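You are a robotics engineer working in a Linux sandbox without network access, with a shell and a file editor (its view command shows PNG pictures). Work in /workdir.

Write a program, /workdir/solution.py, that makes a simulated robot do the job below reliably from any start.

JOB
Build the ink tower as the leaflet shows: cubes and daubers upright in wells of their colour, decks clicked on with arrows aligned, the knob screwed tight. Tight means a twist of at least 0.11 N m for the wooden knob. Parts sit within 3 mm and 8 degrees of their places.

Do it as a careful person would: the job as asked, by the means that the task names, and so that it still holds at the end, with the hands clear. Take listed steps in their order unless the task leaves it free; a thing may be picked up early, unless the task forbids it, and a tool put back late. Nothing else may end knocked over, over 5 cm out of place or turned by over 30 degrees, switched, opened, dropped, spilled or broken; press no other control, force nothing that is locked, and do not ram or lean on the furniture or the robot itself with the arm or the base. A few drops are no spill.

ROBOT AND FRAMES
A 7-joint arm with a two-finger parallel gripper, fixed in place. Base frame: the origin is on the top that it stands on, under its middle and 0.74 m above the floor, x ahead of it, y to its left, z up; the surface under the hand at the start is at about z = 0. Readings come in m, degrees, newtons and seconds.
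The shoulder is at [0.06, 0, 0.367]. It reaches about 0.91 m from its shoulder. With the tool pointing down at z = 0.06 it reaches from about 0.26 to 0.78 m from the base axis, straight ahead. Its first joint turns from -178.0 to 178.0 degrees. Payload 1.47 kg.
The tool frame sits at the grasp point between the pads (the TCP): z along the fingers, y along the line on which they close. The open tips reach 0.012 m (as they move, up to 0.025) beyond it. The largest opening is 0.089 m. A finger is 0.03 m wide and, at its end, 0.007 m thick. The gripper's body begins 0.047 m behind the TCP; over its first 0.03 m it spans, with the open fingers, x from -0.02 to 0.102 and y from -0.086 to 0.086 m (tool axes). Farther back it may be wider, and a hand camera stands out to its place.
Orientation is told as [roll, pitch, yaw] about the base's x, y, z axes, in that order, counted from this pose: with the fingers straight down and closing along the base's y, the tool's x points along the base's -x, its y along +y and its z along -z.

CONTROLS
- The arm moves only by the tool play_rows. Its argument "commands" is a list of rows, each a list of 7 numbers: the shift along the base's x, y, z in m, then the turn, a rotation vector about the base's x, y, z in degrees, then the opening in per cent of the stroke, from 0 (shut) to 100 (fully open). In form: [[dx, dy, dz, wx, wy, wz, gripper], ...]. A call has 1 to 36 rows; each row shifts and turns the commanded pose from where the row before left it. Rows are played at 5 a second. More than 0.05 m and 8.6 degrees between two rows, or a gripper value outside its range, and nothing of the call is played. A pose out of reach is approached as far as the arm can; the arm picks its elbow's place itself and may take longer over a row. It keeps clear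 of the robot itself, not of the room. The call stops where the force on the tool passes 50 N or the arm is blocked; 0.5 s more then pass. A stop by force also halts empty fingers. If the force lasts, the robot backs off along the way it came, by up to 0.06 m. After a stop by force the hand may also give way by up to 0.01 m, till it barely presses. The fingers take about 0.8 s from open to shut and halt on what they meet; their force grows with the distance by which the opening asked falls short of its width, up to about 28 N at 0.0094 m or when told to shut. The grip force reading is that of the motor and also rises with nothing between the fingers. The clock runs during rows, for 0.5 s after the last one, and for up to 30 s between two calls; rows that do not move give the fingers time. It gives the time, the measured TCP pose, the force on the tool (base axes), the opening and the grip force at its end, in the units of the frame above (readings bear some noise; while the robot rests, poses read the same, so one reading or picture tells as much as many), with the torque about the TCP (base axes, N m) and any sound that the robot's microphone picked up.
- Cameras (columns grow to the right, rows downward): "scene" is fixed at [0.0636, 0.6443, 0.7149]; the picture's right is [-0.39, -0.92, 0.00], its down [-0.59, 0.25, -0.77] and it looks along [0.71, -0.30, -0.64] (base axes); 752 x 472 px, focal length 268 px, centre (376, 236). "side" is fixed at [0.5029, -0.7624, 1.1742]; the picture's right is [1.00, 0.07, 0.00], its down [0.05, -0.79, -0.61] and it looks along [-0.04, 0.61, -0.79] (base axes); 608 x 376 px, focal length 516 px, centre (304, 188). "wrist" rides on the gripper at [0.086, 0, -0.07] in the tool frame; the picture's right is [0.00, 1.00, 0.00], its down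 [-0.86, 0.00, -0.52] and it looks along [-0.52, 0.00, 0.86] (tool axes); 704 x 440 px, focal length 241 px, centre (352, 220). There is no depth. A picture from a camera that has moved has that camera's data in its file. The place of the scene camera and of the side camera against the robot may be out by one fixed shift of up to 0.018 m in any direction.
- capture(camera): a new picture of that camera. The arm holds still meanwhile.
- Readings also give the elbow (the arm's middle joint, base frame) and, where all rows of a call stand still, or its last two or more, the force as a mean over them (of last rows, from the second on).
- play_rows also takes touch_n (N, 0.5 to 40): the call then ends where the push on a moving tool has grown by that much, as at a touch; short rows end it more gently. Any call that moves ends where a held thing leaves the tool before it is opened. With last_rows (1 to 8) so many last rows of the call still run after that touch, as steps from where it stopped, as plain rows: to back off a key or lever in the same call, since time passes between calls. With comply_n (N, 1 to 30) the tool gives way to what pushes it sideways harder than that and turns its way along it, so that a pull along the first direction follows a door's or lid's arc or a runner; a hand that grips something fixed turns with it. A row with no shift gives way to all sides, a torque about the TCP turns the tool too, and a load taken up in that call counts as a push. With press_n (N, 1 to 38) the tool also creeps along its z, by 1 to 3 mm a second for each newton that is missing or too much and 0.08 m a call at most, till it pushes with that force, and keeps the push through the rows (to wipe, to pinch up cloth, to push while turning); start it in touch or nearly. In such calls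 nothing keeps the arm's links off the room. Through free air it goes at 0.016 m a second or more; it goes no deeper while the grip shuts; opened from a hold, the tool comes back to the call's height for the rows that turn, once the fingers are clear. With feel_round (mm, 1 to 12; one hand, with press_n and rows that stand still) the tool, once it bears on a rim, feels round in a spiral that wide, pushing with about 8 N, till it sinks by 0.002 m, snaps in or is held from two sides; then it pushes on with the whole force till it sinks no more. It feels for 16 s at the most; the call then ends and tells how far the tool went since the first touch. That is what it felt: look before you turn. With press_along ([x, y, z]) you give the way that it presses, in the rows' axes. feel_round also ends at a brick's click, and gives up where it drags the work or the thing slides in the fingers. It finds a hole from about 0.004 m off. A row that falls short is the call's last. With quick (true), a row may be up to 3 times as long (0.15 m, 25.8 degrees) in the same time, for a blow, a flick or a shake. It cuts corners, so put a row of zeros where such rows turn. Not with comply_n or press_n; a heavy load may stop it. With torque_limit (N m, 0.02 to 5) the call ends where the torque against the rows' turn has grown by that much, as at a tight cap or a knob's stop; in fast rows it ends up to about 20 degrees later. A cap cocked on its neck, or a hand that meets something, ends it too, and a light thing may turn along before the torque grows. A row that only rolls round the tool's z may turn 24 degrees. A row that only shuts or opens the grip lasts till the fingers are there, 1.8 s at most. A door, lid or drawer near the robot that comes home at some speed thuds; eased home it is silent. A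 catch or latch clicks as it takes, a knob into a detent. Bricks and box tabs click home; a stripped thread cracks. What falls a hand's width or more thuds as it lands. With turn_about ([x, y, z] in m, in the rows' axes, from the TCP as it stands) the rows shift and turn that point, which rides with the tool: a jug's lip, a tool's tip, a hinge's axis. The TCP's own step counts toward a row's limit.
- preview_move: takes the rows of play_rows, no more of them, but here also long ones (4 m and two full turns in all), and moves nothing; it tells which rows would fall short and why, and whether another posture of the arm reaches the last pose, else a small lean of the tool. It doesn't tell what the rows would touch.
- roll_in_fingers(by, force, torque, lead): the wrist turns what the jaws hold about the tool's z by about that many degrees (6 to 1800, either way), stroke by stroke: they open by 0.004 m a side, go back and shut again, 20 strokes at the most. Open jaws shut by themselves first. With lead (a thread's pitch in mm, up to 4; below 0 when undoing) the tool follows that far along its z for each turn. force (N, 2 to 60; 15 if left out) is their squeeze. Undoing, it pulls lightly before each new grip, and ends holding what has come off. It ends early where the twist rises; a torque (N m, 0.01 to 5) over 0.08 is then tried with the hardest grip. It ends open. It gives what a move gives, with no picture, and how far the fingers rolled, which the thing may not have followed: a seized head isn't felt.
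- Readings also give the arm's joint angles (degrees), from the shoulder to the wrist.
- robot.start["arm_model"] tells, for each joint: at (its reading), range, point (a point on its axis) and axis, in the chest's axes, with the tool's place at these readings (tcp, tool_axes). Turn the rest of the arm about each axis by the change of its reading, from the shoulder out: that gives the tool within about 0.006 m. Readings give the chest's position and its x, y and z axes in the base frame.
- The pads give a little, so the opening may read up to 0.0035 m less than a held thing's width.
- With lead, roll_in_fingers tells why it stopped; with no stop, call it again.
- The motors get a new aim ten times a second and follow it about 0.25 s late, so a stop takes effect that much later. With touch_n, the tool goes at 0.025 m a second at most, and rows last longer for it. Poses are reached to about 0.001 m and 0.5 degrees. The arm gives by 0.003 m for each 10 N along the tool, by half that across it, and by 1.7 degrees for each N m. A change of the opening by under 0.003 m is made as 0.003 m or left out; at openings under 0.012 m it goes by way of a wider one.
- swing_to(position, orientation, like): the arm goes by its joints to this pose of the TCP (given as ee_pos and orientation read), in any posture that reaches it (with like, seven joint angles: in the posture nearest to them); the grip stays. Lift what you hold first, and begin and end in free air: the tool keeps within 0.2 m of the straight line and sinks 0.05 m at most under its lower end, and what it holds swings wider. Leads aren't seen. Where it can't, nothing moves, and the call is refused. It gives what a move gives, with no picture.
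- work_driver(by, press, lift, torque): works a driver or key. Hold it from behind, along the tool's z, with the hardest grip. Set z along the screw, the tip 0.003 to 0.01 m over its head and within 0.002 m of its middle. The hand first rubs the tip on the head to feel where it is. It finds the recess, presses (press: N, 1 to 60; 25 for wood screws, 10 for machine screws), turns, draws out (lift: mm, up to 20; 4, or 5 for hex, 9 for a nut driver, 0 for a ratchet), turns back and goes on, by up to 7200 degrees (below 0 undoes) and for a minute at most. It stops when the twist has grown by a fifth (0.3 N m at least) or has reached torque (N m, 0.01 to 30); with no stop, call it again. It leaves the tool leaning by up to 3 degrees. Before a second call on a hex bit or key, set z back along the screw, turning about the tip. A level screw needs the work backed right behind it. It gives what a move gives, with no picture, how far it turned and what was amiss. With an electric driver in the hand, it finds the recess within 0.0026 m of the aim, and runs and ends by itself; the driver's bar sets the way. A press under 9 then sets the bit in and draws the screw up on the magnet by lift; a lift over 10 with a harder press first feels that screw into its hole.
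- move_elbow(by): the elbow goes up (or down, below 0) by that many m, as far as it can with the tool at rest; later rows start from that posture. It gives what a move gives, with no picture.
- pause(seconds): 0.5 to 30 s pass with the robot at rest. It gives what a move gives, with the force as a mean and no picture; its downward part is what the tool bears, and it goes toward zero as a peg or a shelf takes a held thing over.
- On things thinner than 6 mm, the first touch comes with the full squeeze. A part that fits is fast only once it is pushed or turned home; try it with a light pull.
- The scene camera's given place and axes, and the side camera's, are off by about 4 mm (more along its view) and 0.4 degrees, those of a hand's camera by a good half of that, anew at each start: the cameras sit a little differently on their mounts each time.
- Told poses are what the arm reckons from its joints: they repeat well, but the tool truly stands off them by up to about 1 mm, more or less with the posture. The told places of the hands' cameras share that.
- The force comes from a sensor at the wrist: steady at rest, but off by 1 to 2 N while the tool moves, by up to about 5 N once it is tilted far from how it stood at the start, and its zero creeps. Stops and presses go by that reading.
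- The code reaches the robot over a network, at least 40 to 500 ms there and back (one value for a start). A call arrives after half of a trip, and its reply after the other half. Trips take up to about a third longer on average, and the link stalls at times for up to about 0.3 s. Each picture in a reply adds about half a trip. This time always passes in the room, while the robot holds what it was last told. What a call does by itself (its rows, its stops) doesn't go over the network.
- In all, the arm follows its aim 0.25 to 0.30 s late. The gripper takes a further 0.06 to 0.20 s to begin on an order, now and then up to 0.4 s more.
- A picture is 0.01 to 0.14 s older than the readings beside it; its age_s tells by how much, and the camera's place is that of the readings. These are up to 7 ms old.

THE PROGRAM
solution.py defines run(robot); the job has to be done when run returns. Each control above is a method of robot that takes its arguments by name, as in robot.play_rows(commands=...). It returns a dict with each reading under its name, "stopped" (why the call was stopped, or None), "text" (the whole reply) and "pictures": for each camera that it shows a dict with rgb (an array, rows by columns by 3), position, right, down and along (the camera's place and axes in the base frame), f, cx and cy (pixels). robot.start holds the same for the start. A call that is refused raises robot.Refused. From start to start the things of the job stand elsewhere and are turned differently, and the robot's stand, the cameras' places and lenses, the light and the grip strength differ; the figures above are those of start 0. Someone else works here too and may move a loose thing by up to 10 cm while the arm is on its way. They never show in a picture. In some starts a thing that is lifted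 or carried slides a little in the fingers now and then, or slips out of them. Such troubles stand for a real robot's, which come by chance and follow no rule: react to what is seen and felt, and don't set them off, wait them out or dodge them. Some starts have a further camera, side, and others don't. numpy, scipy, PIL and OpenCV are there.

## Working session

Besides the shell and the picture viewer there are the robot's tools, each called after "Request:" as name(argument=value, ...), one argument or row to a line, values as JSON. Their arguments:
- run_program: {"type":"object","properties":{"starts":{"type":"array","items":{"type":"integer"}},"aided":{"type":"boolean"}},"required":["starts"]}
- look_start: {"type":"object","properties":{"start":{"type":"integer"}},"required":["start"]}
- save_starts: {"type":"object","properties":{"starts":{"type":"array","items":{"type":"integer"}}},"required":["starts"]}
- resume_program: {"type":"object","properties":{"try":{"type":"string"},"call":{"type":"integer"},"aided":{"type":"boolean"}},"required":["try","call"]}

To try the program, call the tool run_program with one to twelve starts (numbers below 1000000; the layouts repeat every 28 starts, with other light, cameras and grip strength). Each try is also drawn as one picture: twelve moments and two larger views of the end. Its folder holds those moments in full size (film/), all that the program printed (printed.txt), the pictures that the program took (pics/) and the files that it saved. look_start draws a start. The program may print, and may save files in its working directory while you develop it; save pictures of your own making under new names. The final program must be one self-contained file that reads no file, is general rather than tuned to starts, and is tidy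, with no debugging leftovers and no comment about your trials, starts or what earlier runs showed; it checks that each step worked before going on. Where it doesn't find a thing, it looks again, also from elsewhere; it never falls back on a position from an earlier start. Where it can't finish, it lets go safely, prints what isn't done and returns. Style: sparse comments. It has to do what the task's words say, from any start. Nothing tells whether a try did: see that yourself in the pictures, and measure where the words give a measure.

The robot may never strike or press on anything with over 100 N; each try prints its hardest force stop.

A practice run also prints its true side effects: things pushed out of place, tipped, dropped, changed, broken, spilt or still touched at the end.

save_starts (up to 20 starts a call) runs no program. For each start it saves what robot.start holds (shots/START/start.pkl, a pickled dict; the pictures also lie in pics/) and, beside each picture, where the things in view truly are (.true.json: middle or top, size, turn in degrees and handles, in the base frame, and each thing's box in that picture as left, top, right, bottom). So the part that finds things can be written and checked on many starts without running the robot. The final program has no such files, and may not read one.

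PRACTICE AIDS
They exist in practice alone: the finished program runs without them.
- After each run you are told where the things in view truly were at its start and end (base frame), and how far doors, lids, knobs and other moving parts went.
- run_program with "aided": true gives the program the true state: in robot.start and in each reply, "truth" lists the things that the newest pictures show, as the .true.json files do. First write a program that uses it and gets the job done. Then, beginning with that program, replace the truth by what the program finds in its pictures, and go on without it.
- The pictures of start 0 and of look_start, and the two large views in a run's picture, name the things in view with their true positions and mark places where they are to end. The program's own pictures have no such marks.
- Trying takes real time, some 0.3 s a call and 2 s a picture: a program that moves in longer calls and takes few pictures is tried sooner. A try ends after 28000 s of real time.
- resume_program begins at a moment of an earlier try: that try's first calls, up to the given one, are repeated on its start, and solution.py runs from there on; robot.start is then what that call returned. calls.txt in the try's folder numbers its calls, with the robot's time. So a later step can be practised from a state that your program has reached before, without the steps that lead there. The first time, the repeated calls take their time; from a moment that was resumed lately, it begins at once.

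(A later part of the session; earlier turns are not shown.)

```bash
cd /workdir && wc -l src/*.py && cat src/g_job.py
```

```text
    85 src/a_head.py
   109 src/b_arm.py
   167 src/c_models.py
   373 src/d_vision.py
   305 src/e_scene.py
   430 src/f_motion.py
   699 src/g_job.py
  2168 total
# ---------------------------------------------------------------- the job

TIGHT = 0.22  # N m, twice the least that counts as tight


class Builder:
    """Finds the parts and puts them together."""

    def __init__(self, robot):
        self.scene = Scene()
        self.planner = Planner(self.scene)
        self.arm = Arm(robot, self.planner)
        self.clarity = self.placed = self.site = None
        self.upset, self.redone = False, []

    # ---- looking

    def view_from(self, point, height, yaw, opening=0.0):
        """A picture from over a point, from higher up if need be; None if the arm can't get there."""
        arm = self.arm
        if arm.width < opening - 0.005:
            arm.set_fingers(opening)
        for z in np.arange(height, 0.42, 0.03):
            tool = above(point, z, yaw, reach=[np.interp(z, (0.08, 0.2), ends) for ends in ((0.24, 0.3), (0.72, 0.6))])
            effort, posture = best_posture(tool, arm.q)
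            if effort < 150 and self.planner.crowding(shifted(tool, -UP * 0.012), arm.spheres(), arm.held) < 1 \
                    and arm.travel(posture):
                return arm.look()
        return None

    def quarters(self, point):
        """Four yaws round the compass, from the side to which the wrist is turned."""
        return heading(point - SHOULDER) + np.array([48, 136, 224, 312])[::1 if self.arm.q[6] > 0 else -1]

    def survey(self):
        arm, scene = self.arm, self.scene
        views = [View(arm.robot.start['pictures']['wrist'], arm.tool)]
        arm.move(shifted(arm.tool, UP * max(0.36 - arm.tool[2, 3], 0)))
        point = above(arm.tool[:3, 3], 0, 0, reach=(0.33, 0.38))[:3, 3]
        views += filter(None, [self.view_from(point, 0.36, yaw) for yaw in self.quarters(point)])
        scene.backdrop = [(backdrop_model(), find_leaflet(views))]
        scene.find(scene.missing(), views)
        LOG('survey', scene.backdrop[0][1][:2, 3], heading(scene.backdrop[0][1][:, 0]), [p.name for p in scene.missing()])  #D

    def calibrate(self):
        """Measure the hand camera's offset on the tower base."""
        arm, scene, tower = self.arm, self.scene, self.scene.tower
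        self.search(tower)
        views, sightings = [], []
        for yaw, height in zip(self.quarters(tower.pose[:3, 3]), (0.2, 0.11, 0.17, 0.11)):
            view = self.view_from(tower.pose[:3, 3], height, yaw)
            if view is None:
                continue
            before = tower.pose
            if not scene.confirm(tower, view, 0.02) or (views and norm(tower.pose[:3, 3] - before[:3, 3]) > 0.015):
                tower.pose = None
                scene.find([tower], [view])
                raise Trouble('the tower base is not where it was seen')
            views.append(view)
            sightings.append(tower.pose)
        if len(views) < 3:
            raise Trouble('the tower base cannot be seen from enough sides')
        arm.correction, tower.pose = calibrate(views, tower.model, sightings)
        shares = [view.fit(tower.model, tower.pose, (0.5, 0.5, 0.5, 0, 0, 0.2), reaches=(1.5,))[1] for view in views]
        LOG('calibrated', arm.correction[:3, 3] * 1000, tower.pose[:2, 3] * 1000, np.array(shares))  #D
        if min(shares) < 0.45:
            raise Trouble('the views of the tower base disagree')
        for part in scene.loose:
            if part.pose is not None:
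                scene.confirm(part, max(views, key=lambda v: v.sees(part.model, part.pose)), 0.015)
        scene.find(scene.missing(), views)

    def outlooks(self, part):
        """Points, heights and yaws from which to search for a part."""
        scene = self.scene
        known = [p.last_seen[:3, 3] for p in [scene.tower] + scene.loose if p.last_seen is not None]
        chosen = [self.arm.tool[:3, 3] if part.last_seen is None else part.last_seen[:3, 3]]
        known += [np.r_[xy, 0] for xy in scene.table]
        for _ in range(min(len(known), 5)):
            chosen.append(max(known, key=lambda p: min(norm((p - c)[:2]) for c in chosen)))
        for point in chosen[part.last_seen is None:]:
            for yaw in self.quarters(point)[[0, 2, 3] if point is not chosen[0] else slice(None)]:
                yield point, 0.22, yaw

    def search(self, part):
        """Look round till a part is found, standing or tumbled."""
        if part.pose is not None:
            return
        scene, views, tried = self.scene, [], []
        for point, height, yaw in self.outlooks(part):
            view = self.view_from(point, height, yaw)
            if view is None:
                continue
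            views = views[-1:] + [view]
            scene.find(scene.missing(), views)
            LOG('   search', part.name, [p.name for p in scene.missing()])  #D
            if part.pose is None and part is not scene.tower and len(tried) < 10:
                scene.update(view, point, self.arm.held)
                spot = scene.glimpse(part, view, tried)
                if spot is not None and part.pose is None:
                    tried.append(spot)
                    self.examine(part, spot)
            if part.pose is not None:
                return
        raise Trouble(f'the {part.name} is nowhere to be seen')

    def examine(self, part, point):
        """Look closely from all sides at a part that may lie in any way near a point."""
        scene, views = self.scene, []
        part.lose()
        for yaw in self.quarters(point):
            view = self.view_from(point - turn(2, yaw)[:, 0] * 0.04, point[2] + 0.04 + 1.2 * part.model.radius, yaw, STROKE)
            if view is not None and view.inside(view.project(point)[0], 15):
                scene.update(view, point)
                views.append(view)
        if len(views) > 1:
            if scene.tower.pose is not None and norm((scene.tower.middle() - point)[:2]) < 0.13:
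                self.measure_tower(max(views, key=lambda v: v.sees(scene.tower.model, scene.tower.pose)))
            scene.find_tumbled(part, views, point)

    def measure_tower(self, view):
        """Refine the tower's pose; False if it doesn't show where it was."""
        scene, tower = self.scene, self.scene.tower
        others = scene.occluders(tower)
        t, share = view.fit(tower.model, tower.pose, (2, 2, 0.7, 0, 0, 2), others)
        if share < 0.6:
            guess = view.match(tower.model, [tower.pose @ pose(rot=turn(2, a)) for a in (0, -4, 4)], 0.015, others)[1]
            t, share = max((t, share), view.fit(tower.model, guess, (3, 3, 0.7, 0, 0, 3), others), key=lambda fit: fit[1])
        LOG('   tower', (t[:3, 3] - tower.pose[:3, 3]) * 1000, 'z %.2f yaw %.2f share %.2f' % (t[2, 3] * 1000, wrap(heading(t[:, 0]) - heading(tower.pose[:, 0])), share))  #D
        if share < (0.45 if norm((t - tower.pose)[:2, 3]) < 0.003 else 0.55):
            score, t = view.match(tower.model, [tower.pose], 0.015, others)
            LOG('   tower match', score, (t[:3, 3] - tower.pose[:3, 3]) * 1000)  #D
            return (score or 0) > 0.7 and norm((t - tower.pose)[:2, 3]) < 0.003
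        tower.pose = tower.last_seen = shifted(t, UP * (np.clip(t[2, 3], -0.002, 0.002) - t[2, 3]))
        return True

    def locate_tower(self, view, *riders):
        """Measure the tower and tell so, or else find where it has been moved to."""
        tower = self.scene.tower
        if self.measure_tower(view):
            return True
        for part in (tower, *riders):
            part.pose = None
        self.scene.find([tower], [view])
        self.search(tower)
        return False

    # ---- choosing

    def direct_picks(self, part, t):
        """Upright grips after which a part can go straight into the tower."""
        picks = self.planner.picks(part, t, self.arm.q)
        if not part.is_deck:
            return picks
        pairs = [(pick, self.planner.seats(part, self.arm.q, inverse(pick.tool) @ t)) for pick in picks]
        return cheapest(pick._replace(cost=pick.cost + seats[0].cost / 2) for pick, seats in pairs if seats)

    def choose_pick(self, part, aside):
        """The stance in which to take a part, and whether it then has to be set down and taken anew."""
        direct = [] if part.tumbled or aside else self.direct_picks(part, part.pose)
        if direct and direct[0].cost < EASY:
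            return direct[0], False
        for pick in self.planner.all_picks(part, self.arm.q)[:8]:
            if direct and direct[0].cost < pick.cost + 60:
                break
            grasp = squared(part, inverse(pick.tool) @ part.pose)
            if self.planner.route(self.arm.q, pick.posture, hand_spheres(self.widest_opening(part, pick)), None) \
                    and (part is self.scene.tower or self.resting_place(part, grasp, pick.posture)):
                return pick, True
        if not direct:
            raise HemmedIn(f'there is no way to take the {part.name}')
        return direct[0], False

    def free_spots(self, part):
        """Some places on the table with room for a part, the best first."""
        spots = self.scene.table_spots(0.02)
        room = np.minimum(self.scene.distance(spots, part), self.scene.distance(spots, part, *self.scene.loose) - 0.02)
        room -= norm(part.model.high[:2])
        cost = 0.1 * norm(spots - part.middle()) + np.maximum(abs(norm((spots - SHOULDER)[:, :2]) - 0.45) - 0.12, 0)
        order = np.argsort(cost - np.minimum(room, 0.08 if part.tumbled else 0.06))
        chosen = []
        for spot in spots[order][room[order] > 0.008]:
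            if len(chosen) < 8 and all(norm(spot - other) > 0.05 for other in chosen):
                chosen.append(spot)
        return chosen

    def resting_place(self, part, grasp, like):
        """A stance that sets a held part down, as upright as can be, where it is easy to take anew."""
        cost = ways_down(part, grasp)[0]
        if cost.min() == np.inf:
            return None
        balls = np.vstack([hand_spheres(girth(part, grasp)), load_of(part, grasp)])
        for spot in self.free_spots(part):
            found = []
            for yaw in range(0, 360, 30):
                tool = tool_pose((0, 0, 0), yaw, TILTS[cost.argmin()])
                points = apply(tool @ grasp, part.model.hull)
                tool = shifted(tool, (spot - points.mean(0)) * (1, 1, 0) - UP * points[:, 2].min())
                found.append(self.planner.stance(part, tool, grasp, like))
            for stance in cheapest(found)[:3]:
                if self.planner.route(like, stance.posture, balls, part) and self.easy_to_take(part, stance.tool @ grasp):
                    return stance
        return None

    def easy_to_take(self, part, t):
        """Whether a part let go at this pose could be taken upright, or else be turned further up."""
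        before, part.pose = part.pose, part.settled(t)
        lean = arc(part.pose[2, 2])
        picks = self.planner.all_picks(part, self.arm.q) if lean > 45 else self.direct_picks(part, part.pose)
        part.pose = before
        return bool(picks) and picks[0].cost < (LEAN_COST * lean if lean > 45 else EASY)

    # ---- handling

    def go_to(self, stance):
        self.planner.failed.append(stance.tool)
        if not self.arm.travel(stance.posture):
            raise Trouble('there is no clear way')
        self.planner.failed.pop()

    def widest_opening(self, part, stance):
        """An opening that has room over a part and hides little of it."""
        spread = spread_for(part, inverse(stance.tool) @ part.pose)
        return next((w for w in (spread + 0.025, spread + 0.012) if self.planner.crowding(stance.hover, hand_spheres(w)) < 40), spread)

    def pick(self, part, to_move=False):
        """Take a part up; tells whether it has to be set down and taken anew."""
        arm, scene = self.arm, self.scene
        stance, aside = self.choose_pick(part, to_move)
        for _ in range(4):
            LOG('   pick', part.name, 'cost %.0f' % stance.cost, np.round(attitude(stance.tool)), (stance.hover - stance.tool)[:3, 3] * 1000, 'aside' if aside else '')  #D
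            opening = self.widest_opening(part, stance)
            if arm.width > opening + 0.004:
                arm.set_fingers(opening)
            self.go_to(stance)
            if arm.width < opening - 0.004:
                arm.set_fingers(opening)
            view, before = arm.look(), part.pose
            if scene.confirm(part, view) is False:
                part.pose = None
            scene.update(view, before[:3, 3], part)
            if part.pose is None:
                raise Trouble(f'the {part.name} is not where it was seen')
            tool = following(stance.tool, part, before)
            LOG('   seen', (part.pose - before)[:3, 3] * 1000)  #D
            fresh = self.planner.stance(part, tool, inverse(tool) @ part.pose, arm.q)
            if fresh and abs(tool - stance.tool)[:3, 3].max() < 0.015 and abs(tool - stance.tool).max() < 0.3 \
                    and fresh.cost < stance.cost + 100:
                break
            stance, aside = self.choose_pick(part, to_move)
        else:
            raise Trouble(f'the {part.name} does not keep still')
        self.grip(part, tool, fresh.hover)
        if not aside:
            self.measure_grasp()
        if part is not scene.tower:
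            self.lift((fresh.hover - tool)[:3, 3])
        return aside

    def grip(self, part, tool, hover):
        arm, found = self.arm, inverse(tool) @ part.pose
        arm.opening = spread_for(part, found)
        arm.move(shifted(tool, (hover - tool)[:3, 3] * 0.8))
        if not arm.reaches(tool):
            self.planner.failed.append(tool)
            raise Trouble(f'the arm cannot get at the {part.name} this way')
        arm.feel((tool - arm.aim)[:3, 3], 0.006, 7)
        grasp = squared(part, pose(apply(inverse(arm.tool), part.pose[:3, 3]), found[:3, :3]))
        if norm((arm.tool - tool)[:3, 3]) < 0.003:
            arm.set_fingers(0)
        least = 0.55 * girth(part, grasp) if part.tumbled else girth(part, grasp) - 0.0025
        if not least < arm.width < girth(part, found) + 0.003:
            self.planner.failed.append(tool)
            if part is not self.scene.tower:
                part.lose()
            raise Trouble(f'the fingers did not get a proper hold of the {part.name}')
        if arm.width > girth(part, grasp) + 0.004:
            part.tumbled = True
        arm.held, arm.grasp = part, grasp
        arm.read(arm.reply)

    def lift(self, way):
        """Lift the held part, unless it has got stuck, or even gone home."""
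        arm, part = self.arm, self.arm.held
        if arm.reply['ft_force'][2] > 4:
            arm.press(1.5)
        goal, home = shifted(arm.aim, way), self.scene.at_home(part)
        if arm.feel(way * 0.012 / norm(way), 0.0015, 6):
            self.let_go(way)
< truncated lines 299-381 >
...       if part.is_deck or part.kind is KNOB:
                    self.check_level(part, view)
                return (tower.pose @ inverse(planned) @ seats[0].tool)[:3, :3]
        raise Trouble('the tower cannot be measured')

    def check_level(self, cover, view):
        """Before a deck or the knob goes on: a part under it that has left its well is due again."""
        scene, k = self.scene, self.scene.parts.index(cover)
        for part in scene.parts[k - len(CORNERS):k]:
            if part not in self.redone and scene.shows_empty_well(part, view):
                self.redone.append(part)
                self.placed = None
                scene.take_out(part)
                part.lose()
                raise Trouble(f'the {part.name} has left its well')

    def insert(self, part):
        """Bring the held part into its place."""
        arm, tower = self.arm, self.scene.tower

        def seat(height=0.0):
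            return pose(apply(tower.pose, part.place + UP * height) - rot @ arm.grasp[:3, 3], rot)

        for attempt in range(3):
            rot = self.approach(part)
            arm.move(seat(part.kind.depth + 0.065))
            if arm.feel(-UP * 0.056, 0.005, 5):
                raise Trouble(f'the {part.name} met something on its way down')
            view = arm.look()
            self.follow_slide(view)
            if part.is_deck or self.measure_tower(view) or attempt:
                if self.lower(part, seat(), attempt == 2 or part.is_deck):
                    return
            self.lift(UP * (seat(0.08) - arm.aim)[2, 3])
        raise Trouble(f'the {part.name} does not go into its place')

    def lower(self, part, seat, grope):
        """Lower the held part from just over its place; tells whether it went in."""
        arm, depth = self.arm, part.kind.depth

        def to_go():
            return arm.tool[2, 3] - seat[2, 3]

        for height in (0.003, 0.002):
            error = (seat - arm.tool)[:3, 3]
            if norm(error[:2]) > 0.0003:
                arm.move(pose(arm.aim[:3, 3] + error + UP * (depth + height), seat[:3, :3]))
        LOG('   aligned', (arm.tool - seat)[:3, 3] * 1000)  #D
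        if not arm.feel(-UP * (to_go() + 0.005), 0.002, 4):
            return False
        LOG('   touched', (arm.tool - seat)[:3, 3] * 1000, 'tool frame', (inverse(seat) @ arm.tool)[:2, 3] * 1000)  #D
        if part.kind is KNOB:
            arm.press(5, 6, roll=120)
            return self.is_fast()
        if to_go() > 0.001:
            arm.press(8)
            LOG('   pushed', (arm.tool - seat)[:3, 3] * 1000)  #D
        if 0.002 < to_go() < depth - 0.001:
            arm.press(14)
            LOG('   pushed2', (arm.tool - seat)[:3, 3] * 1000)  #D
        if grope and to_go() > 0.45 * depth:
            arm.press(10, feel_round=3)
            LOG('   felt', (arm.tool - seat)[:3, 3] * 1000)  #D
        sunk = to_go() < 0.45 * depth
        if part.is_deck and sunk:
            return 'snap' in arm.press(25, 8) or 'snap' in arm.press(36, 8) or self.is_fast()
        return sunk

    def is_fast(self):
        """Whether the held part withstands a light pull."""
        fast = self.arm.feel(UP * 0.005, 0.001, 4)
        LOG('   fast', fast)  #D
        return fast

    def screw(self, knob):
        """Run the started knob down its thread and tighten it."""
        arm = self.arm
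        stance = min(self.planner.seats(knob, arm.q), key=lambda s: s.cost + abs(s.posture[6] + 60), default=None)
        if stance is None:
            raise Trouble('there is no way to get at the knob')
        self.go_to(stance)
        planned = self.scene.tower.pose
        if not self.locate_tower(arm.look(), knob):
            raise Trouble('the tower is not where it was seen')
        tool = shifted(self.scene.tower.pose @ inverse(planned) @ stance.tool, UP * 0.002)
        spread = arm.opening = knob.kind.width + 0.014
        arm.move(shifted(tool, UP * 0.03))
        if arm.feel(-UP * 0.028, 0.005, 5):
            raise Trouble('the hand met something on its way to the knob')
        # Single strokes from one start keep the last joint off its stop, where the elbow would swing instead.
        for _ in range(30):
            arm.read(arm.robot.roll_in_fingers(by=120, force=15, torque=0.05, lead=1.25))
            snug, arm.aim = 'twist' in (arm.reply['stopped'] or ''), arm.tool
            LOG('   rolled', arm.reply['fingers rolled'], arm.reply['strokes'], arm.reply['stopped'], (arm.tool - tool)[:3, 3] * 1000, arm.width, arm.q, arm.reply['time'])  #D
            arm.set_fingers(spread)
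            arm.move(tool)
            if snug:
                break
        unloaded, twist_felt = arm.reply['wrist_torque'][2], 0.0
        arm.set_fingers(0)
        for _ in range(20):
            if twist_felt >= TIGHT or abs(arm.width - knob.kind.width) > 0.003:
                break
            arm.move(arm.aim @ pose(rot=turn(2, 3)))
            twist_felt = arm.reply['wrist_torque'][2] - unloaded
            LOG('   twist %.2f' % twist_felt)  #D
        arm.set_fingers(spread)
        arm.move(shifted(arm.aim, UP * 0.085))
        if twist_felt < TIGHT:
            raise Trouble('the knob is not tight yet')

    def shows_in_place(self, part):
        """Check by sight that a part sits in its place."""
        scene, tower = self.scene, self.scene.tower
        view, part.tumbled = self.arm.look(), False
        part.pose = tower.pose @ pose(part.place)
        if part.is_deck or self.locate_tower(view, part):
            home = part.pose = tower.pose @ pose(part.place)
            t, score, share = scene.identify(part, view, [home], 0.004)
            off = inverse(home) @ t
            LOG('   verify', off[:3, 3] * 1000, 'yaw %.1f score %.2f share %.2f' % (heading(off[:, 0]), score or -1, share))  #D
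            if score and score + 0.4 * share > 0.65 and norm(off[:3, 3]) < 0.0025 and abs(heading(off[:, 0])) < 6:
                if part.is_deck:
                    tower.pose = t @ pose(-part.place)
                return True
        self.examine(part, apply(tower.pose, part.place + part.model.centre))
        return part.pose is not None and scene.at_home(part)

    def move_aside(self, part):
        self.search(part)
        self.pick(part, to_move=True)
        self.set_down()

    def neighbours(self, part, reach):
        near = [p for p in self.scene.loose if p is not part and p.pose is not None]
        return sorted((p for p in near if norm((p.pose - part.pose)[:2, 3]) < reach), key=lambda p: norm((p.pose - part.pose)[:2, 3]))

    def make_room(self):
        """Move aside what the growing tower would hem in."""
        for part in self.neighbours(self.scene.tower, 0.2):
            if part.pose is not None and part is not self.scene.loose[0]:
                later = Planner(self.scene.at_turn_of(part)).all_picks(part, self.arm.q)
                if not (later and later[0].cost < 1.5 * EASY):
                    self.persist(self.move_aside, part, tries=2)

    def shift_tower(self, *aims):
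        """Shift the tower, just clear of the table; tells whether there is a shift that meets the aims."""
        arm, planner, tower = self.arm, self.planner, self.scene.tower
        if next(planner.tower_shifts(*aims), None) is None:
            return False
        self.pick(tower, to_move=True)
        grip, balls = arm.aim, hand_spheres(arm.width + 0.014)
        try:
            for shift in planner.tower_shifts(*aims):
                if all(planner.crowding(shifted(grip, shift * k), balls, tower) < np.inf for k in (0.5, 1)) \
                        and arm.reaches(shifted(grip, shift)):
                    LOG('   shift', shift * 1000)  #D
                    arm.move(shifted(grip, UP * 0.01), 0.005, slack=0.008)
                    arm.move(shifted(grip, UP * 0.01 + shift), 0.008, slack=0.008)
                    break
        finally:
            arm.move(shifted(arm.aim, UP * (grip - arm.aim)[2, 3]), 0.002)
            self.let_go(UP * 0.085, 0.014)
        self.locate_tower(arm.look())
        self.site = tower.pose[:3, 3]
        return True

    def site_tower(self):
        """Shift the tower if its places are hard to reach where it stands."""
        tower = self.scene.tower
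        self.search(tower)
        if self.site is None or norm(tower.pose[:3, 3] - self.site) > 0.01:
            hardest = self.planner.hardest_seat()
            if hardest > EASY_SEAT:
                self.shift_tower(min(hardest - 40, 2 * EASY))
            self.site = tower.pose[:3, 3]

    def draw_out(self, deck):
        """Draw a deck from under the robot's plate with the shut fingertips; tells whether there is a way."""
        arm = self.arm
        draws = self.planner.draws(deck, arm.q)
        if not draws:
            return False
        stance = draws[0]
        LOG('   draw', stance.cost, np.round(attitude(stance.tool)), (stance.hover - stance.tool)[:3, 3] * 1000)  #D
        arm.set_fingers(0)
        self.go_to(stance)
        arm.feel((stance.tool - arm.aim)[:3, 3], 0.006, 5)
        if norm((arm.tool - stance.tool)[:3, 3]) < 0.004 and arm.feel(-UP * 0.016, 0.002, 3):
            goal = shifted(arm.aim, (stance.hover - stance.tool)[:3, 3] * (1, 1, 0))
            arm.play(arm.rows(goal, 0.004), press_n=6, press_along=[0, 0, -1])
            arm.aim = arm.tool
        arm.move(stance.hover)
        self.examine(deck, deck.middle() + (stance.hover - stance.tool)[:3, 3] * (0.5, 0.5, 0))
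        return True

    def clear_way(self, part):
        """Free a part that is hemmed in by the robot's plate, a loose neighbour or the tower."""
        def can_take(thing, *without):
            return Planner(self.scene.without(*without)).all_picks(thing, self.arm.q)

        if part.is_deck and stand_distance(part.pose[:3, 3] + UP * 0.08) < 0.04 and self.draw_out(part):
            return
        near = self.neighbours(part, 0.15)
        movable = [p for p in near if can_take(p)]
        in_way = [p for p in movable if can_take(part, p)] or movable
        if not (in_way and can_take(part, *near)) and 0.06 < norm((part.middle() - self.scene.tower.middle())[:2]) < 0.17:
            if self.shift_tower(max(self.planner.hardest_seat() + 30, EASY_SEAT), part.middle()):
                return
            in_way += [p for p in self.neighbours(self.scene.tower, 0.2) if p is not part and can_take(p)]
        if in_way:
            self.move_aside(in_way[0])
        elif self.planner.finger_room > -0.004:
            # The fingers come in by touch, so they may as well brush the things beside the part.
            self.planner.finger_room -= 0.002
            self.examine(part, part.middle())
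        else:
            raise Trouble(f'there is no way to take the {part.name}')

    def fetch(self, part):
        """Get a part into the fingers, upright."""
        for _ in range(8):
            self.search(part)
            try:
                if not self.pick(part):
                    return
                self.set_down()
            except HemmedIn:
                self.clear_way(part)
        raise Trouble(f'the {part.name} cannot be taken upright')

    def install(self, part):
        if part is not self.scene.loose[0]:
            return
        self.search(self.scene.tower)
        if self.placed is not part:
            for fallen in [p for p in self.scene.missing() if p.tumbled and p is not part]:
                self.search(fallen)
            self.persist(self.site_tower, tries=2)
            self.recover()
            self.fetch(part)
            self.insert(part)
            self.placed = part
            self.let_go(UP * 0.085)
        if part.kind is KNOB:
            self.screw(part)
        if not self.shows_in_place(part) and part.kind in (CUBE, DAUBER):
            self.placed = None
            raise Trouble(f'the {part.name} is not seen in its place')
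        self.scene.build_in(part)

    def recover(self):
        """After trouble, get the hand free and empty."""
        arm = self.arm
        if not self.upset:
            return
        if arm.held is self.scene.tower:
            self.put_down_here()
        if not arm.held and arm.opening < arm.width:
            arm.set_fingers(min(arm.width + 0.012, STROKE))
        if self.planner.crowding(shifted(arm.tool, -UP * 0.035), arm.spheres(), arm.held) > 1 or arm.tool[2, 3] < 0.1:
            back = (UP - arm.tool[:3, 2]) * 0.035
            if arm.held:
                self.lift(back)
            else:
                arm.feel(back, 0.005, 8)
        higher = self.planner.raised(arm.q, 0.05, 0.45, arm.spheres(), arm.held)
        if higher is not None and not self.planner.route(arm.q, higher, arm.spheres(), arm.held):
            arm.feel((pose_of(higher) - arm.aim)[:3, 3], 0.005, 8)
        if arm.held:
            arm.held.tumbled = True
            self.set_down()
        self.upset = False

    def persist(self, step, *args, tries=12):
        """Carry out a step, trying again after trouble; tells whether it worked."""
        for _ in range(tries):
            try:
                self.recover()
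                step(*args)
                return True
            except (Trouble, self.arm.robot.Refused) as trouble:
                self.upset = True
                print(f'Trouble: {trouble}')
                LOG('!! TROUBLE', trouble, 'call', NCALL())  #D
        return False

    def explore(self):
        """Find the things and calibrate the camera; tells whether that worked."""
        scene = self.scene
        if not (self.persist(self.survey, tries=3) and self.persist(self.calibrate, tries=6)):
            return False
        for part in scene.missing():
            self.persist(self.search, part, tries=1)
        scene.table = np.array([p.pose[:2, 3] for p in [scene.tower] + scene.loose if p.pose is not None])
        return True

    def assemble(self):
        while self.scene.loose:
            part = self.scene.loose[0]
            LOG('==', part.name, 'call', NCALL(), 'time', self.arm.reply['time'])  #D
            self.planner.reset()
            if part.is_deck:
                self.make_room()
            if not self.persist(self.install, part):
                return

    def finish(self):
        """Leave the hand empty and clear."""
        arm = self.arm
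        if not self.persist(self.recover, tries=2) and arm.held:
            self.upset = False
            self.persist(self.put_down_here, tries=1)
        self.persist(self.view_from, arm.tool[:3, 3], 0.36, attitude(arm.tool)[0], tries=2)

    def put_down_here(self):
        arm = self.arm
        arm.feel(-UP * arm.tool[2, 3], 0.01, 4)
        self.let_go(UP * 0.08)


def run(robot):
    builder = Builder(robot)
    if builder.explore():
        builder.assemble()
    builder.finish()
    left = [part.name for part in builder.scene.loose]
    print('Not done: ' + ', '.join(left) if left else 'The tower is built and its knob is tight.')
```

```bash
cd /workdir && cat src/f_motion.py
```

```text
# ---------------------------------------------------------------- planning

# A way to stand at a part: the tool's pose there, the pose it comes from, and the posture for that.
Stance = namedtuple('Stance', 'cost tool hover posture')
EASY = 220
EASY_SEAT = 175
LEAN_COST = 4
TILTS = np.arange(-55.0, 56.0)


def cheapest(stances):
    return sorted(filter(None, stances), key=lambda s: s.cost)


def best_posture(tool, like, pull=0.1):
    """The cost of the most natural posture for a tool pose, and that posture."""
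    last_joint = np.arange(-174.0, 175.0, 1.5)
    for fine in (False, True):
        q = postures(tool, last_joint)
        if not len(q):
            return np.inf, None
        # With the upper arm upright, joints 1 and 3 trade angles too fast for the coarse steps.
        shoulder = 1 if fine else np.clip(abs(q[:, 1]) / 25, 0.02, 1)
        clearance = self_clearance(*arm_frames(q))
        cost = shoulder * (abs(q[:, 2]) + 0.5 * abs(wrap(q[:, 0] - heading(tool[:3, 3] - SHOULDER)))) + 0.3 * abs(q[:, 4])
        cost += 4 * np.maximum(q[:, 3] - 172, 0) + 4 * np.maximum(48 - q[:, 3], 0) + np.maximum(abs(q[:, 6]) - 155, 0)
        cost += 3 * np.maximum(-20 - q[:, 5], 0)
        cost += np.where(clearance < 0.008, np.inf, 3000 * np.maximum(0.03 - clearance, 0))
        change = abs(q - like)
        k = (cost + pull * (change.sum(1) - (1 - shoulder) * change[:, [0, 2]].sum(1))).argmin()
        last_joint = q[k, 6] + np.linspace(-1.5, 1.5, 121)
    return cost[k], q[k]


def best_stroke(tool, way, like):
    """The cost of coming straight in to a tool pose, and postures along the way."""
    costs, chain = [], [like]
    for share, pull in ((1, 0.1), (0.5, 1.5), (0, 1.5)):
        cost, q = best_posture(shifted(tool, way * share), chain[-1], pull)
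        if cost == np.inf or (share < 1 and abs(q - chain[-1])[4:].max() > 60):
            return np.inf, None
        costs.append(cost + 25 * max(q[3] - 176, 0))
        chain.append(q)
    return (np.mean(costs) + max(costs)) / 2 + 0.08 * abs(chain[1] - like).sum(), np.array(chain[1:])


def pose_of(q):
    _, rot, tcp = arm_frames(q[None])
    return pose(tcp[0], rot[0])


def above(point, height, yaw, tilt=0.0, reach=(0.3, 0.6)):
    """A tool pose over a point, drawn into the ring that the arm reaches with ease."""
    out = (point - SHOULDER) * (1, 1, 0)
    return tool_pose(SHOULDER * (1, 1, 0) + out * np.clip(norm(out), *reach) / norm(out) + UP * height, yaw, tilt)


def attitude(tool):
    """The yaw and tilt of a tool pose."""
    yaw = heading(tool[:3, 1]) - 90
    along = turn(2, -yaw) @ tool[:3, 2]
    return yaw, np.degrees(np.arctan2(-along[0], -along[2]))


def spheres_at(links_rot_tcp, balls):
    _, rot, tcp = links_rot_tcp
    return tcp[:, None] + np.einsum('nij,kj->nki', rot, balls[:, :3])


def girth(part, grasp):
    """A part's width between the fingers."""
    return np.ptp(part.core() @ grasp[1, :3])


def spread_for(part, grasp):
    """The opening with which the fingers go round a part."""
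    return girth(part, grasp) + 0.014


def squared(part, grasp):
    """A part's pose in the tool frame once the jaws have squared it."""
    centre, rot = part.core().mean(0), grasp[:3, :3]
    rot = align(rot @ part.facing(rot[1], not part.is_deck), np.eye(3)[1]) @ rot
    return pose(apply(grasp, centre) * (1, 0, 1), rot) @ pose(-centre)


def grips(part, t):
    """Tool poses that take an upright part at pose t from straight above."""
    height = part.kind.tips + tip_reach(part.kind.width)
    return [t @ tool_pose(UP * height, yaw) for yaw in range(0, 360, 90 if part.kind.repeat else 30)]


def ways_down(part, grasp, offsets=np.zeros((1, 3))):
    """For offsets of a held part in the fingers, and all TILTS: the cost of resting it on the table so."""
    up = (turn(1, TILTS) @ DOWN)[:, 2]
    own = up @ grasp[:3, :3]
    face, balls = part.upper_face(own), hand_spheres(girth(part, grasp))
    off = arc((own * face).sum(1))
    hand = (up @ balls[:, :3].T - balls[:, 3] - 0.005 * (balls[:, 3] > 0.008)).min(1)
    gap = hand - (up @ apply(grasp, part.model.hull).T).min(1) - offsets @ up.T
    cost = LEAN_COST * arc(face[:, 2]) + 8 * off + 0.6 * abs(TILTS) + 20000 * np.maximum(0.004 - gap, 0)
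    return np.where((off < 13) & (gap > 0.001), cost, np.inf)


def holds(part, yaw, tilt):
    """Tool poses in one attitude whose pads hold a part as it lies: the best costs, one pose and its shifts."""
    tool = tool_pose(apply(part.pose, part.core().mean(0)), yaw, tilt)
    found = inverse(tool) @ part.pose
    grasp = squared(part, found)
    skew, width = arc(found[1, :3] @ grasp[1, :3]), girth(part, grasp)
    balls = hand_spheres(width)
    lowest = (apply(tool, balls[:, :3])[:, 2] - balls[:, 3])[balls[:, 3] < 0.008].min()
    shifts = np.array([(x, 0, z) for x in np.arange(-0.021, 0.022, 0.003) for z in np.arange(-0.012, 0.019, 0.003)])
    shifts = (shifts - UP * tip_reach(width)) @ tool[:3, :3].T
    shifts[:, 2] = np.maximum(shifts[:, 2], 0.003 - lowest)
    offsets = -shifts @ tool[:3, :3]
    x, _, z = np.moveaxis(apply(grasp, part.patch()) + offsets[:, None], -1, 0)
    covered = ((abs(x) < 0.014) & (abs(z - tip_reach(width) + 0.015) < 0.014)).mean(1)
    cost = 350 * np.maximum(0.55 - covered, 0) + 1500 * abs(offsets[:, 0]) + 2.5 * skew + 0.9 * abs(tilt) + 120 * abs(grasp[1, 2])
    cost += ways_down(part, grasp, offsets).min(1) + np.where((covered < 0.2) | (skew > 32), np.inf, 0)
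    best = np.argsort(cost)[:min(30, np.isfinite(cost).sum())]
    return cost[best], tool, shifts[best]


def following(tool, part, before):
    """A grip that was planned for a part's former pose, moved along with the part."""
    yaw = wrap(yaw_of(part.pose) - yaw_of(before), part.kind.repeat or 1e-9)
    return pose(part.middle(), turn(2, yaw)) @ shifted(tool, -apply(before, part.model.centre))


def load_of(part, grasp):
    balls = part.spheres()
    return np.c_[apply(grasp, balls[:, :3]), balls[:, 3]]


class Planner:
    """Finds stances and ways that keep clear of the things in a scene."""

    def __init__(self, scene):
        self.scene = scene
        self.reset()

    def reset(self):
        self.failed, self.finger_room = [], 0.001

    def crowding(self, tool, balls, *skip, shifts=np.zeros(3)):
        """The cost of having the hand there, or at each of some shifts; inf if it would touch something."""
        points, radii = apply(tool, balls[:, :3]) + shifts[..., None, :], balls[:, 3]
        body = radii > 0.008
        gap, lifted = (self.scene.distance(points + UP * z, *skip) - radii for z in (0, 0.005))
        gap = np.where(body, np.minimum(gap, points[..., 2] - radii), gap)
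        stand = (stand_distance(points) - radii).min(-1)
        tight = (1 - np.where(body, gap / 0.018, lifted / 0.007)).max(-1)
        touches = (gap < np.where(body, 0.003, self.finger_room)).any(-1) | (stand < 0.018)
        return np.where(touches, np.inf, 250 * np.maximum(tight, 0) ** 2 + 6000 * np.maximum(0.032 - stand, 0))

    def stance(self, part, tool, grasp, like, seat=False):
        """The best way in to a tool pose that takes, leaves or seats a part; None if there is none."""
        opening = part.kind.width + 0.008 if seat else spread_for(part, grasp)
        balls = np.vstack([hand_spheres(opening), hand_spheres(girth(part, squared(part, grasp)))])
        loaded = balls if seat else np.vstack([balls, load_of(part, grasp)])
        tight = self.crowding(tool, balls, part)
        if tight == np.inf or not len(postures(tool)):
            return None
        habit = 150 * sum(abs(tool - t).max() < 0.02 for t in self.failed)
        out = (tool[:3, 3] - SHOULDER) * (1, 1, 0)
        sideways = (out - tool[:3, 1] * (out @ tool[:3, 1])) / norm(out) * np.sign(0.45 - norm(out))
        ways = [UP * 0.09, UP * 0.085 + sideways * 0.03, UP * 0.06 + sideways * 0.06]
        if abs(tool[2, 2]) < 0.99:
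            ways.append(-tool[:3, 2] * 0.09)
        best = None
        for k, way in enumerate(ways[:1] if seat else ways):
            on_way = max(self.crowding(shifted(tool, way * 0.12), balls, part),
                         self.crowding(tool, loaded, part, shifts=np.outer((0.3, 0.5, 0.75, 1), way)).max())
            effort, chain = best_stroke(tool, way, like) if on_way < np.inf else (np.inf, None)
            if chain is None:
                continue
            links = arm_frames(chain)[0]
            if norm(links[0] - links[-1]).max() > 0.2 or (self.scene.distance(links, part) - LINK_RADII).min() < 0.015:
                continue
            cost = float(max(tight, on_way)) + effort + habit + 20 * (k > 0)
            if best is None or cost < best.cost:
                best = Stance(cost, tool, shifted(tool, way), chain[0])
            if on_way <= tight + 20 and effort < 60:
                break
        return best

    def picks(self, part, t, like):
        """Stances that take an upright part at pose t from straight above, the best first."""
        return cheapest(self.stance(part, tool, inverse(tool) @ t, like) for tool in grips(part, t))

    def all_picks(self, part, like):
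        """Stances that take a part in any grip, the best first; the more upright it can then be set down, the better."""
        options = [holds(part, yaw_of(part.pose) + yaw, sign * tilt) for yaw in range(0, 360, 15)
                   for tilt in (0, 15, 25, 33, 40, 47, 54) for sign in (1, -1)[:1 + (tilt > 0)]]
        found = []
        for cost, tool, shifts in sorted((o for o in options if len(o[0])), key=lambda o: o[0][0]):
            if len(found) >= 4 and found[3].cost < cost[0] + 120:
                break
            balls = hand_spheres(spread_for(part, inverse(tool) @ part.pose))
            if part.is_deck:
                points = apply(inverse(part.pose), apply(tool, balls[:, :3]) + shifts[:, None])
                cost = np.where((part.model.distance(points) - balls[:, 3]).min(1) > 0.002, cost, np.inf)
            total = cost + self.crowding(tool, balls, part, shifts=shifts)
            k = total.argmin()
            tool = shifted(tool, shifts[k])
            stance = self.stance(part, tool, inverse(tool) @ part.pose, like) if total[k] < np.inf else None
            found = cheapest(found + [stance and stance._replace(cost=stance.cost + cost[k])])
        return found

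    def seats(self, part, like, grasp=None):
        """Stances that put a part into its place, the best first; a deck's grasp leaves only one."""
        t = self.scene.tower.pose @ pose(part.place)
        tools = [t @ inverse(grasp)] if part.is_deck and grasp is not None else grips(part, t)
        found = filter(None, (self.stance(part, tool, inverse(tool) @ t, like, seat=True) for tool in tools))
        return cheapest(s._replace(cost=s.cost + 400 * (s.tool[:2, 0] @ (t - self.scene.tower.pose)[:2, 3])
                                   + (part.kind is KNOB) * max(s.posture[6] - 30, 0)) for s in found)

    def hardest_seat(self, shift=np.zeros(3), enough=np.inf):
        """The cost of the hardest place that is still to be filled, if the tower were shifted."""
        hardest, like = 0.0, best_posture(above(self.scene.tower.pose[:3, 3], 0.2, 180), np.zeros(7))[1]
        for part in self.scene.loose:
            scene = self.scene.at_turn_of(part)
            scene.tower.pose, scene.loose = shifted(scene.tower.pose, shift), []
            hardest = max(hardest, min((s.cost for s in Planner(scene).seats(part, like)), default=np.inf))
            if hardest >= enough:
                break
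        return hardest

    def slides_freely(self, part, shift):
        """Whether a part can be shifted over the table."""
        rim = apply(part.pose, part.spheres()[:, :3])
        points = rim + np.linspace(0, 1, 16)[:, None, None] * shift
        gap = np.minimum(self.scene.distance(points, part), stand_distance(points)).min(1)
        return (gap > min(gap[0] - 0.001, 0.012)).all()

    def draws(self, deck, like):
        """Stances with the shut fingertips just over a deck's well, to draw it from the robot; the best first."""
        found, balls = [], hand_spheres(0)
        for well in apply(deck.pose, np.c_[CORNERS * WELL_PITCH, np.full(4, 0.017)]):
            for bearing in heading(well - deck.middle()) + np.arange(-45, 46, 15):
                shift = turn(2, bearing)[:, 0] * 0.06
                gain = np.diff(stand_distance(deck.pose[:3, 3] + UP * 0.08 + np.outer((0, 1), shift)))[0]
                if gain < 0.03 or not self.slides_freely(deck, shift):
                    continue
                for tilt in TILTS[::11]:
                    tool = tool_pose(well, bearing + 180 * (tilt < 0), tilt) @ pose((0.015 * np.sign(tilt), 0, -tip_reach(0)))
                    tight = self.crowding(tool, balls, deck, shifts=np.array([-UP * 0.012, UP * 0, shift, shift + UP * 0.06])).max()
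                    effort, chain = best_stroke(tool, shift + UP * 0.06, like) if tight < np.inf else (np.inf, None)
                    if chain is not None:
                        found.append(Stance(tight + effort + abs(tilt) - 2000 * gain, tool, shifted(tool, shift + UP * 0.06), chain[0]))
        return cheapest(found)

    def tower_shifts(self, wanted, away_from=SHOULDER):
        """Free shifts, the best first, that take the tower from a point to where no place costs more than wanted."""
        tower, tried = self.scene.tower, []
        spots = self.scene.table_spots(0.01)
        shifts = (spots - tower.pose[:3, 3]) * (1, 1, 0)
        out, apart = (norm((spots - point)[:, :2]) for point in (SHOULDER, away_from))
        order = np.argsort(norm(shifts) - 0.5 * self.scene.distance(spots, tower))
        for shift in shifts[order][((out > 0.28) & (out < 0.58) & (apart > 0.18) & (abs(norm(shifts) - 0.12) < 0.105))[order]]:
            if len(tried) < 20 and all(norm(shift - other) > 0.025 for other in tried) and self.slides_freely(tower, shift):
                tried.append(shift)
                if self.hardest_seat(shift, wanted) < wanted:
                    yield shift

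    def passable(self, a, b, balls, held, widening, floor):
        """Whether the arm can go by its joints from one posture to another, its clearances widening from the ends."""
        frames = arm_frames(np.linspace(a, b, int(abs(b - a).max() / 3) + 4))
        points = spheres_at(frames, balls)
        things = np.minimum((self.scene.distance(points, held) - balls[:, 3]).min(1),
                            (self.scene.distance(frames[0], held) - LINK_RADII).min(1))
        itself = np.minimum((stand_distance(points) - balls[:, 3]).min(1), self_clearance(*frames))
        height = (points[..., 2] - balls[:, 3]).min(1)
        gone, left = (norm(points - points[k]).max(1) for k in (0, -1))
        return all((gap > np.minimum(np.minimum(gap[0] + slope * gone, gap[-1] + slope * left), wanted) - 0.004).all()
                   for gap, slope, wanted in ((things, widening, 0.028), (itself, 0, 0.03), (height, 0.1, floor)))

    def raised(self, q, by, ease, balls, held):
        """A higher posture, drawn by ease (0 to 1) towards an upright tool at a handy reach; None if there is none."""
        tool = pose_of(q)
        yaw, tilt = attitude(tool)
        tool = above(tool[:3, 3], min(tool[2, 3] + by, 0.4), yaw, tilt * (1 - ease), (0.14 + 0.2 * ease, 0.86 - 0.36 * ease))
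        effort, posture = best_posture(tool, q, 0.6)
        return posture if effort < np.inf and self.crowding(tool, balls, held) < np.inf else None

    def route(self, start, goal, balls, held):
        """A clear chain of postures to a goal, with few and low stops; None if there is none."""
        stops = [self.raised(q, by, ease, balls, held) for by, ease in ((0.05, 0.45), (0.06, 0), (0.1, 0.65), (0.17, 0.9), (0.25, 1))
                 for q in (start, goal)]
        for margins in ((0.1, 0.085), (0.02, 0.085), (0.02, 0.06)):
            chains, unreached = [[start]], [q for q in stops if q is not None]
            for chain in chains:
                if self.passable(chain[-1], goal, balls, held, *margins):
                    return chain[1:] + [goal]
                clear = [self.passable(chain[-1], q, balls, held, *margins) for q in unreached]
                chains += [chain + [q] for q, ok in zip(unreached, clear) if ok]
                unreached = [q for q, ok in zip(unreached, clear) if not ok]
        return None


# ---------------------------------------------------------------- the robot

class Arm:
    """The robot's readings, its moves and what it holds."""

    def __init__(self, robot, planner):
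        self.robot, self.planner = robot, planner
        self.opening = STROKE
        self.held = self.grasp = None
        self.correction, self.offsets = np.eye(4), []
        self.read(robot.start)
        self.aim = self.tool

    def read(self, reply):
        self.reply, self.width, self.q = reply, reply['width'], np.array(reply['joint angles'])
        self.tool = pose(reply['ee_pos'], Rotation.from_euler('xyz', reply['orientation'], degrees=True).as_matrix() @ DOWN)
        if reply['stopped']:
            self.aim = self.tool
        if self.held:
            part = self.held
            part.pose = part.last_seen = self.tool @ self.grasp
            if self.width < 0.008 or 'left the tool' in (reply['stopped'] or ''):
                self.held = None
                part.lose()
                raise Trouble(f'the {part.name} slipped out of the fingers')

    def spheres(self):
        balls = hand_spheres(np.clip(self.width, 0.01, STROKE))
        return np.vstack([balls, load_of(self.held, self.grasp)]) if self.held else balls

    def rows(self, goal, step):
        shift = goal[:3, 3] - self.aim[:3, 3]
        roll = Rotation.from_matrix(goal[:3, :3] @ self.aim[:3, :3].T).as_rotvec(degrees=True)
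        count = int(np.clip(np.ceil(max(norm(shift) / step, norm(roll) / 8)), 1, 34))
        return [np.r_[shift / count, roll / count, min(100 * self.opening / STROKE, 100)].tolist()] * count

    def play(self, rows, **options):
        self.read(self.robot.play_rows(commands=rows, **options))
        LOG('      play', self.tool[:3, 3] * 1000, (self.tool - self.aim)[:3, 3] * 1000, self.width, self.reply['ft_force'], options or '', (self.reply['stopped'] or '')[:70], self.reply.get('heard', ''))  #D

    def move(self, goal, step=0.025, slack=0.003):
        """Go straight to a pose and settle there."""
        for _ in range(2):
            rows, self.aim = self.rows(goal, step), goal
            self.play(rows + self.rows(goal, 1) * 2)
            if norm((self.tool - goal)[:3, 3]) < slack:
                return
            self.aim = self.tool
            if self.reply['stopped']:
                break
        raise Trouble('the arm fell short of its aim')

    def feel(self, shift, step, force):
        """Shift the tool till it meets this force; tells whether it did."""
        start, goal = self.aim, shifted(self.aim, shift)
        rows, self.aim = self.rows(goal, step), goal
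        self.play(rows, touch_n=force)
        if self.reply['stopped']:
            self.aim = shifted(start, shift * ((self.tool - start)[:3, 3] @ shift) / (shift @ shift))
        return bool(self.reply['stopped'])

    def press(self, force, count=5, roll=0.0, **options):
        """Push along the fingers for some rows, then ease off; tells what was heard."""
        self.aim = self.aim @ pose(rot=turn(2, roll))
        row = np.r_[0, 0, 0, self.aim[:3, 2] * roll / count, 0].tolist()
        self.play([row] * count, press_n=force, **options)
        heard = self.reply.get('heard', '')
        self.play([[0] * 7] * 3, press_n=1.5)
        self.aim = self.aim @ pose((0, 0, (inverse(self.aim) @ self.tool)[2, 3]))
        return heard

    def set_fingers(self, opening):
        self.opening = opening
        self.play(self.rows(self.aim, 1))

    def reaches(self, goal):
        return 'fall short' not in self.robot.preview_move(commands=self.rows(goal, 0.02))['text']

    def swing(self, goal):
        """Go by the joints to a posture, in pieces that stay near their straight lines."""
        for _ in range(6):
            path = np.linspace(self.q, goal, 21)
            tcp = arm_frames(path)[2]
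            stops = [k for k in range(20, 2, -1) if (k == 20 or k < 17 and abs(path[k, 5]) > 10)
                     and norm(tcp[:k + 1] - np.linspace(tcp[0], tcp[k], k + 1)).max() < 0.16
                     and tcp[:k + 1, 2].min() > tcp[[0, k], 2].min() - 0.035]
            reached = next((k for k in stops[::2] if self.swing_to(path[k])), None)
            if reached in (None, 20):
                break
        return reached == 20

    def swing_to(self, q):
        tool = pose_of(q)
        angles = Rotation.from_matrix(tool[:3, :3] @ DOWN).as_euler('xyz', degrees=True)
        try:
            reply = self.robot.swing_to(position=tool[:3, 3].tolist(), orientation=angles.tolist(), like=q.tolist())
        except self.robot.Refused:
            LOG('      REFUSED', self.q.round(), q.round())  #D
            return False
        self.aim = tool
        LOG('      swing', tool[:3, 3] * 1000, np.round(attitude(tool)), q.round(), 'dq %.0f' % abs(reply['joint angles'] - q).max(), reply['time'], (reply['stopped'] or '')[:90], reply.get('heard', ''))  #D
        self.read(reply)
        if reply['stopped']:
            raise Trouble('the arm was stopped on its way')
        return True

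    def trace(self, goal):
        """Take the tool by straight steps along the way that the joints would take to a posture."""
        for q in np.linspace(self.q, goal, int(abs(goal - self.q).max() / 20) + 2)[1:]:
            self.move(pose_of(q), slack=0.01)

    def travel(self, goal):
        """Go to a posture; tells whether there was a clear way."""
        chain = self.planner.route(self.q, goal, self.spheres(), self.held)
        for q in chain or []:
            if not self.swing(q):
                self.trace(q)
        return chain is not None

    def look(self):
        """A picture; its camera's place, less its steady offset, also tells where the tool has settled."""
        picture = self.robot.capture(camera='wrist')['pictures']['wrist']
        axes = Rotation.from_matrix(np.c_[picture['right'], picture['down'], picture['along']]).as_matrix()
        tool = pose(picture['position'], axes) @ inverse(CAMERA_MOUNT)
        self.offsets.append((tool - self.tool)[:3, 3])
        self.tool = shifted(tool, -np.mean(self.offsets, 0))
        return View(picture, self.tool, self.correction, np.clip(self.width, 0.002, STROKE))
```

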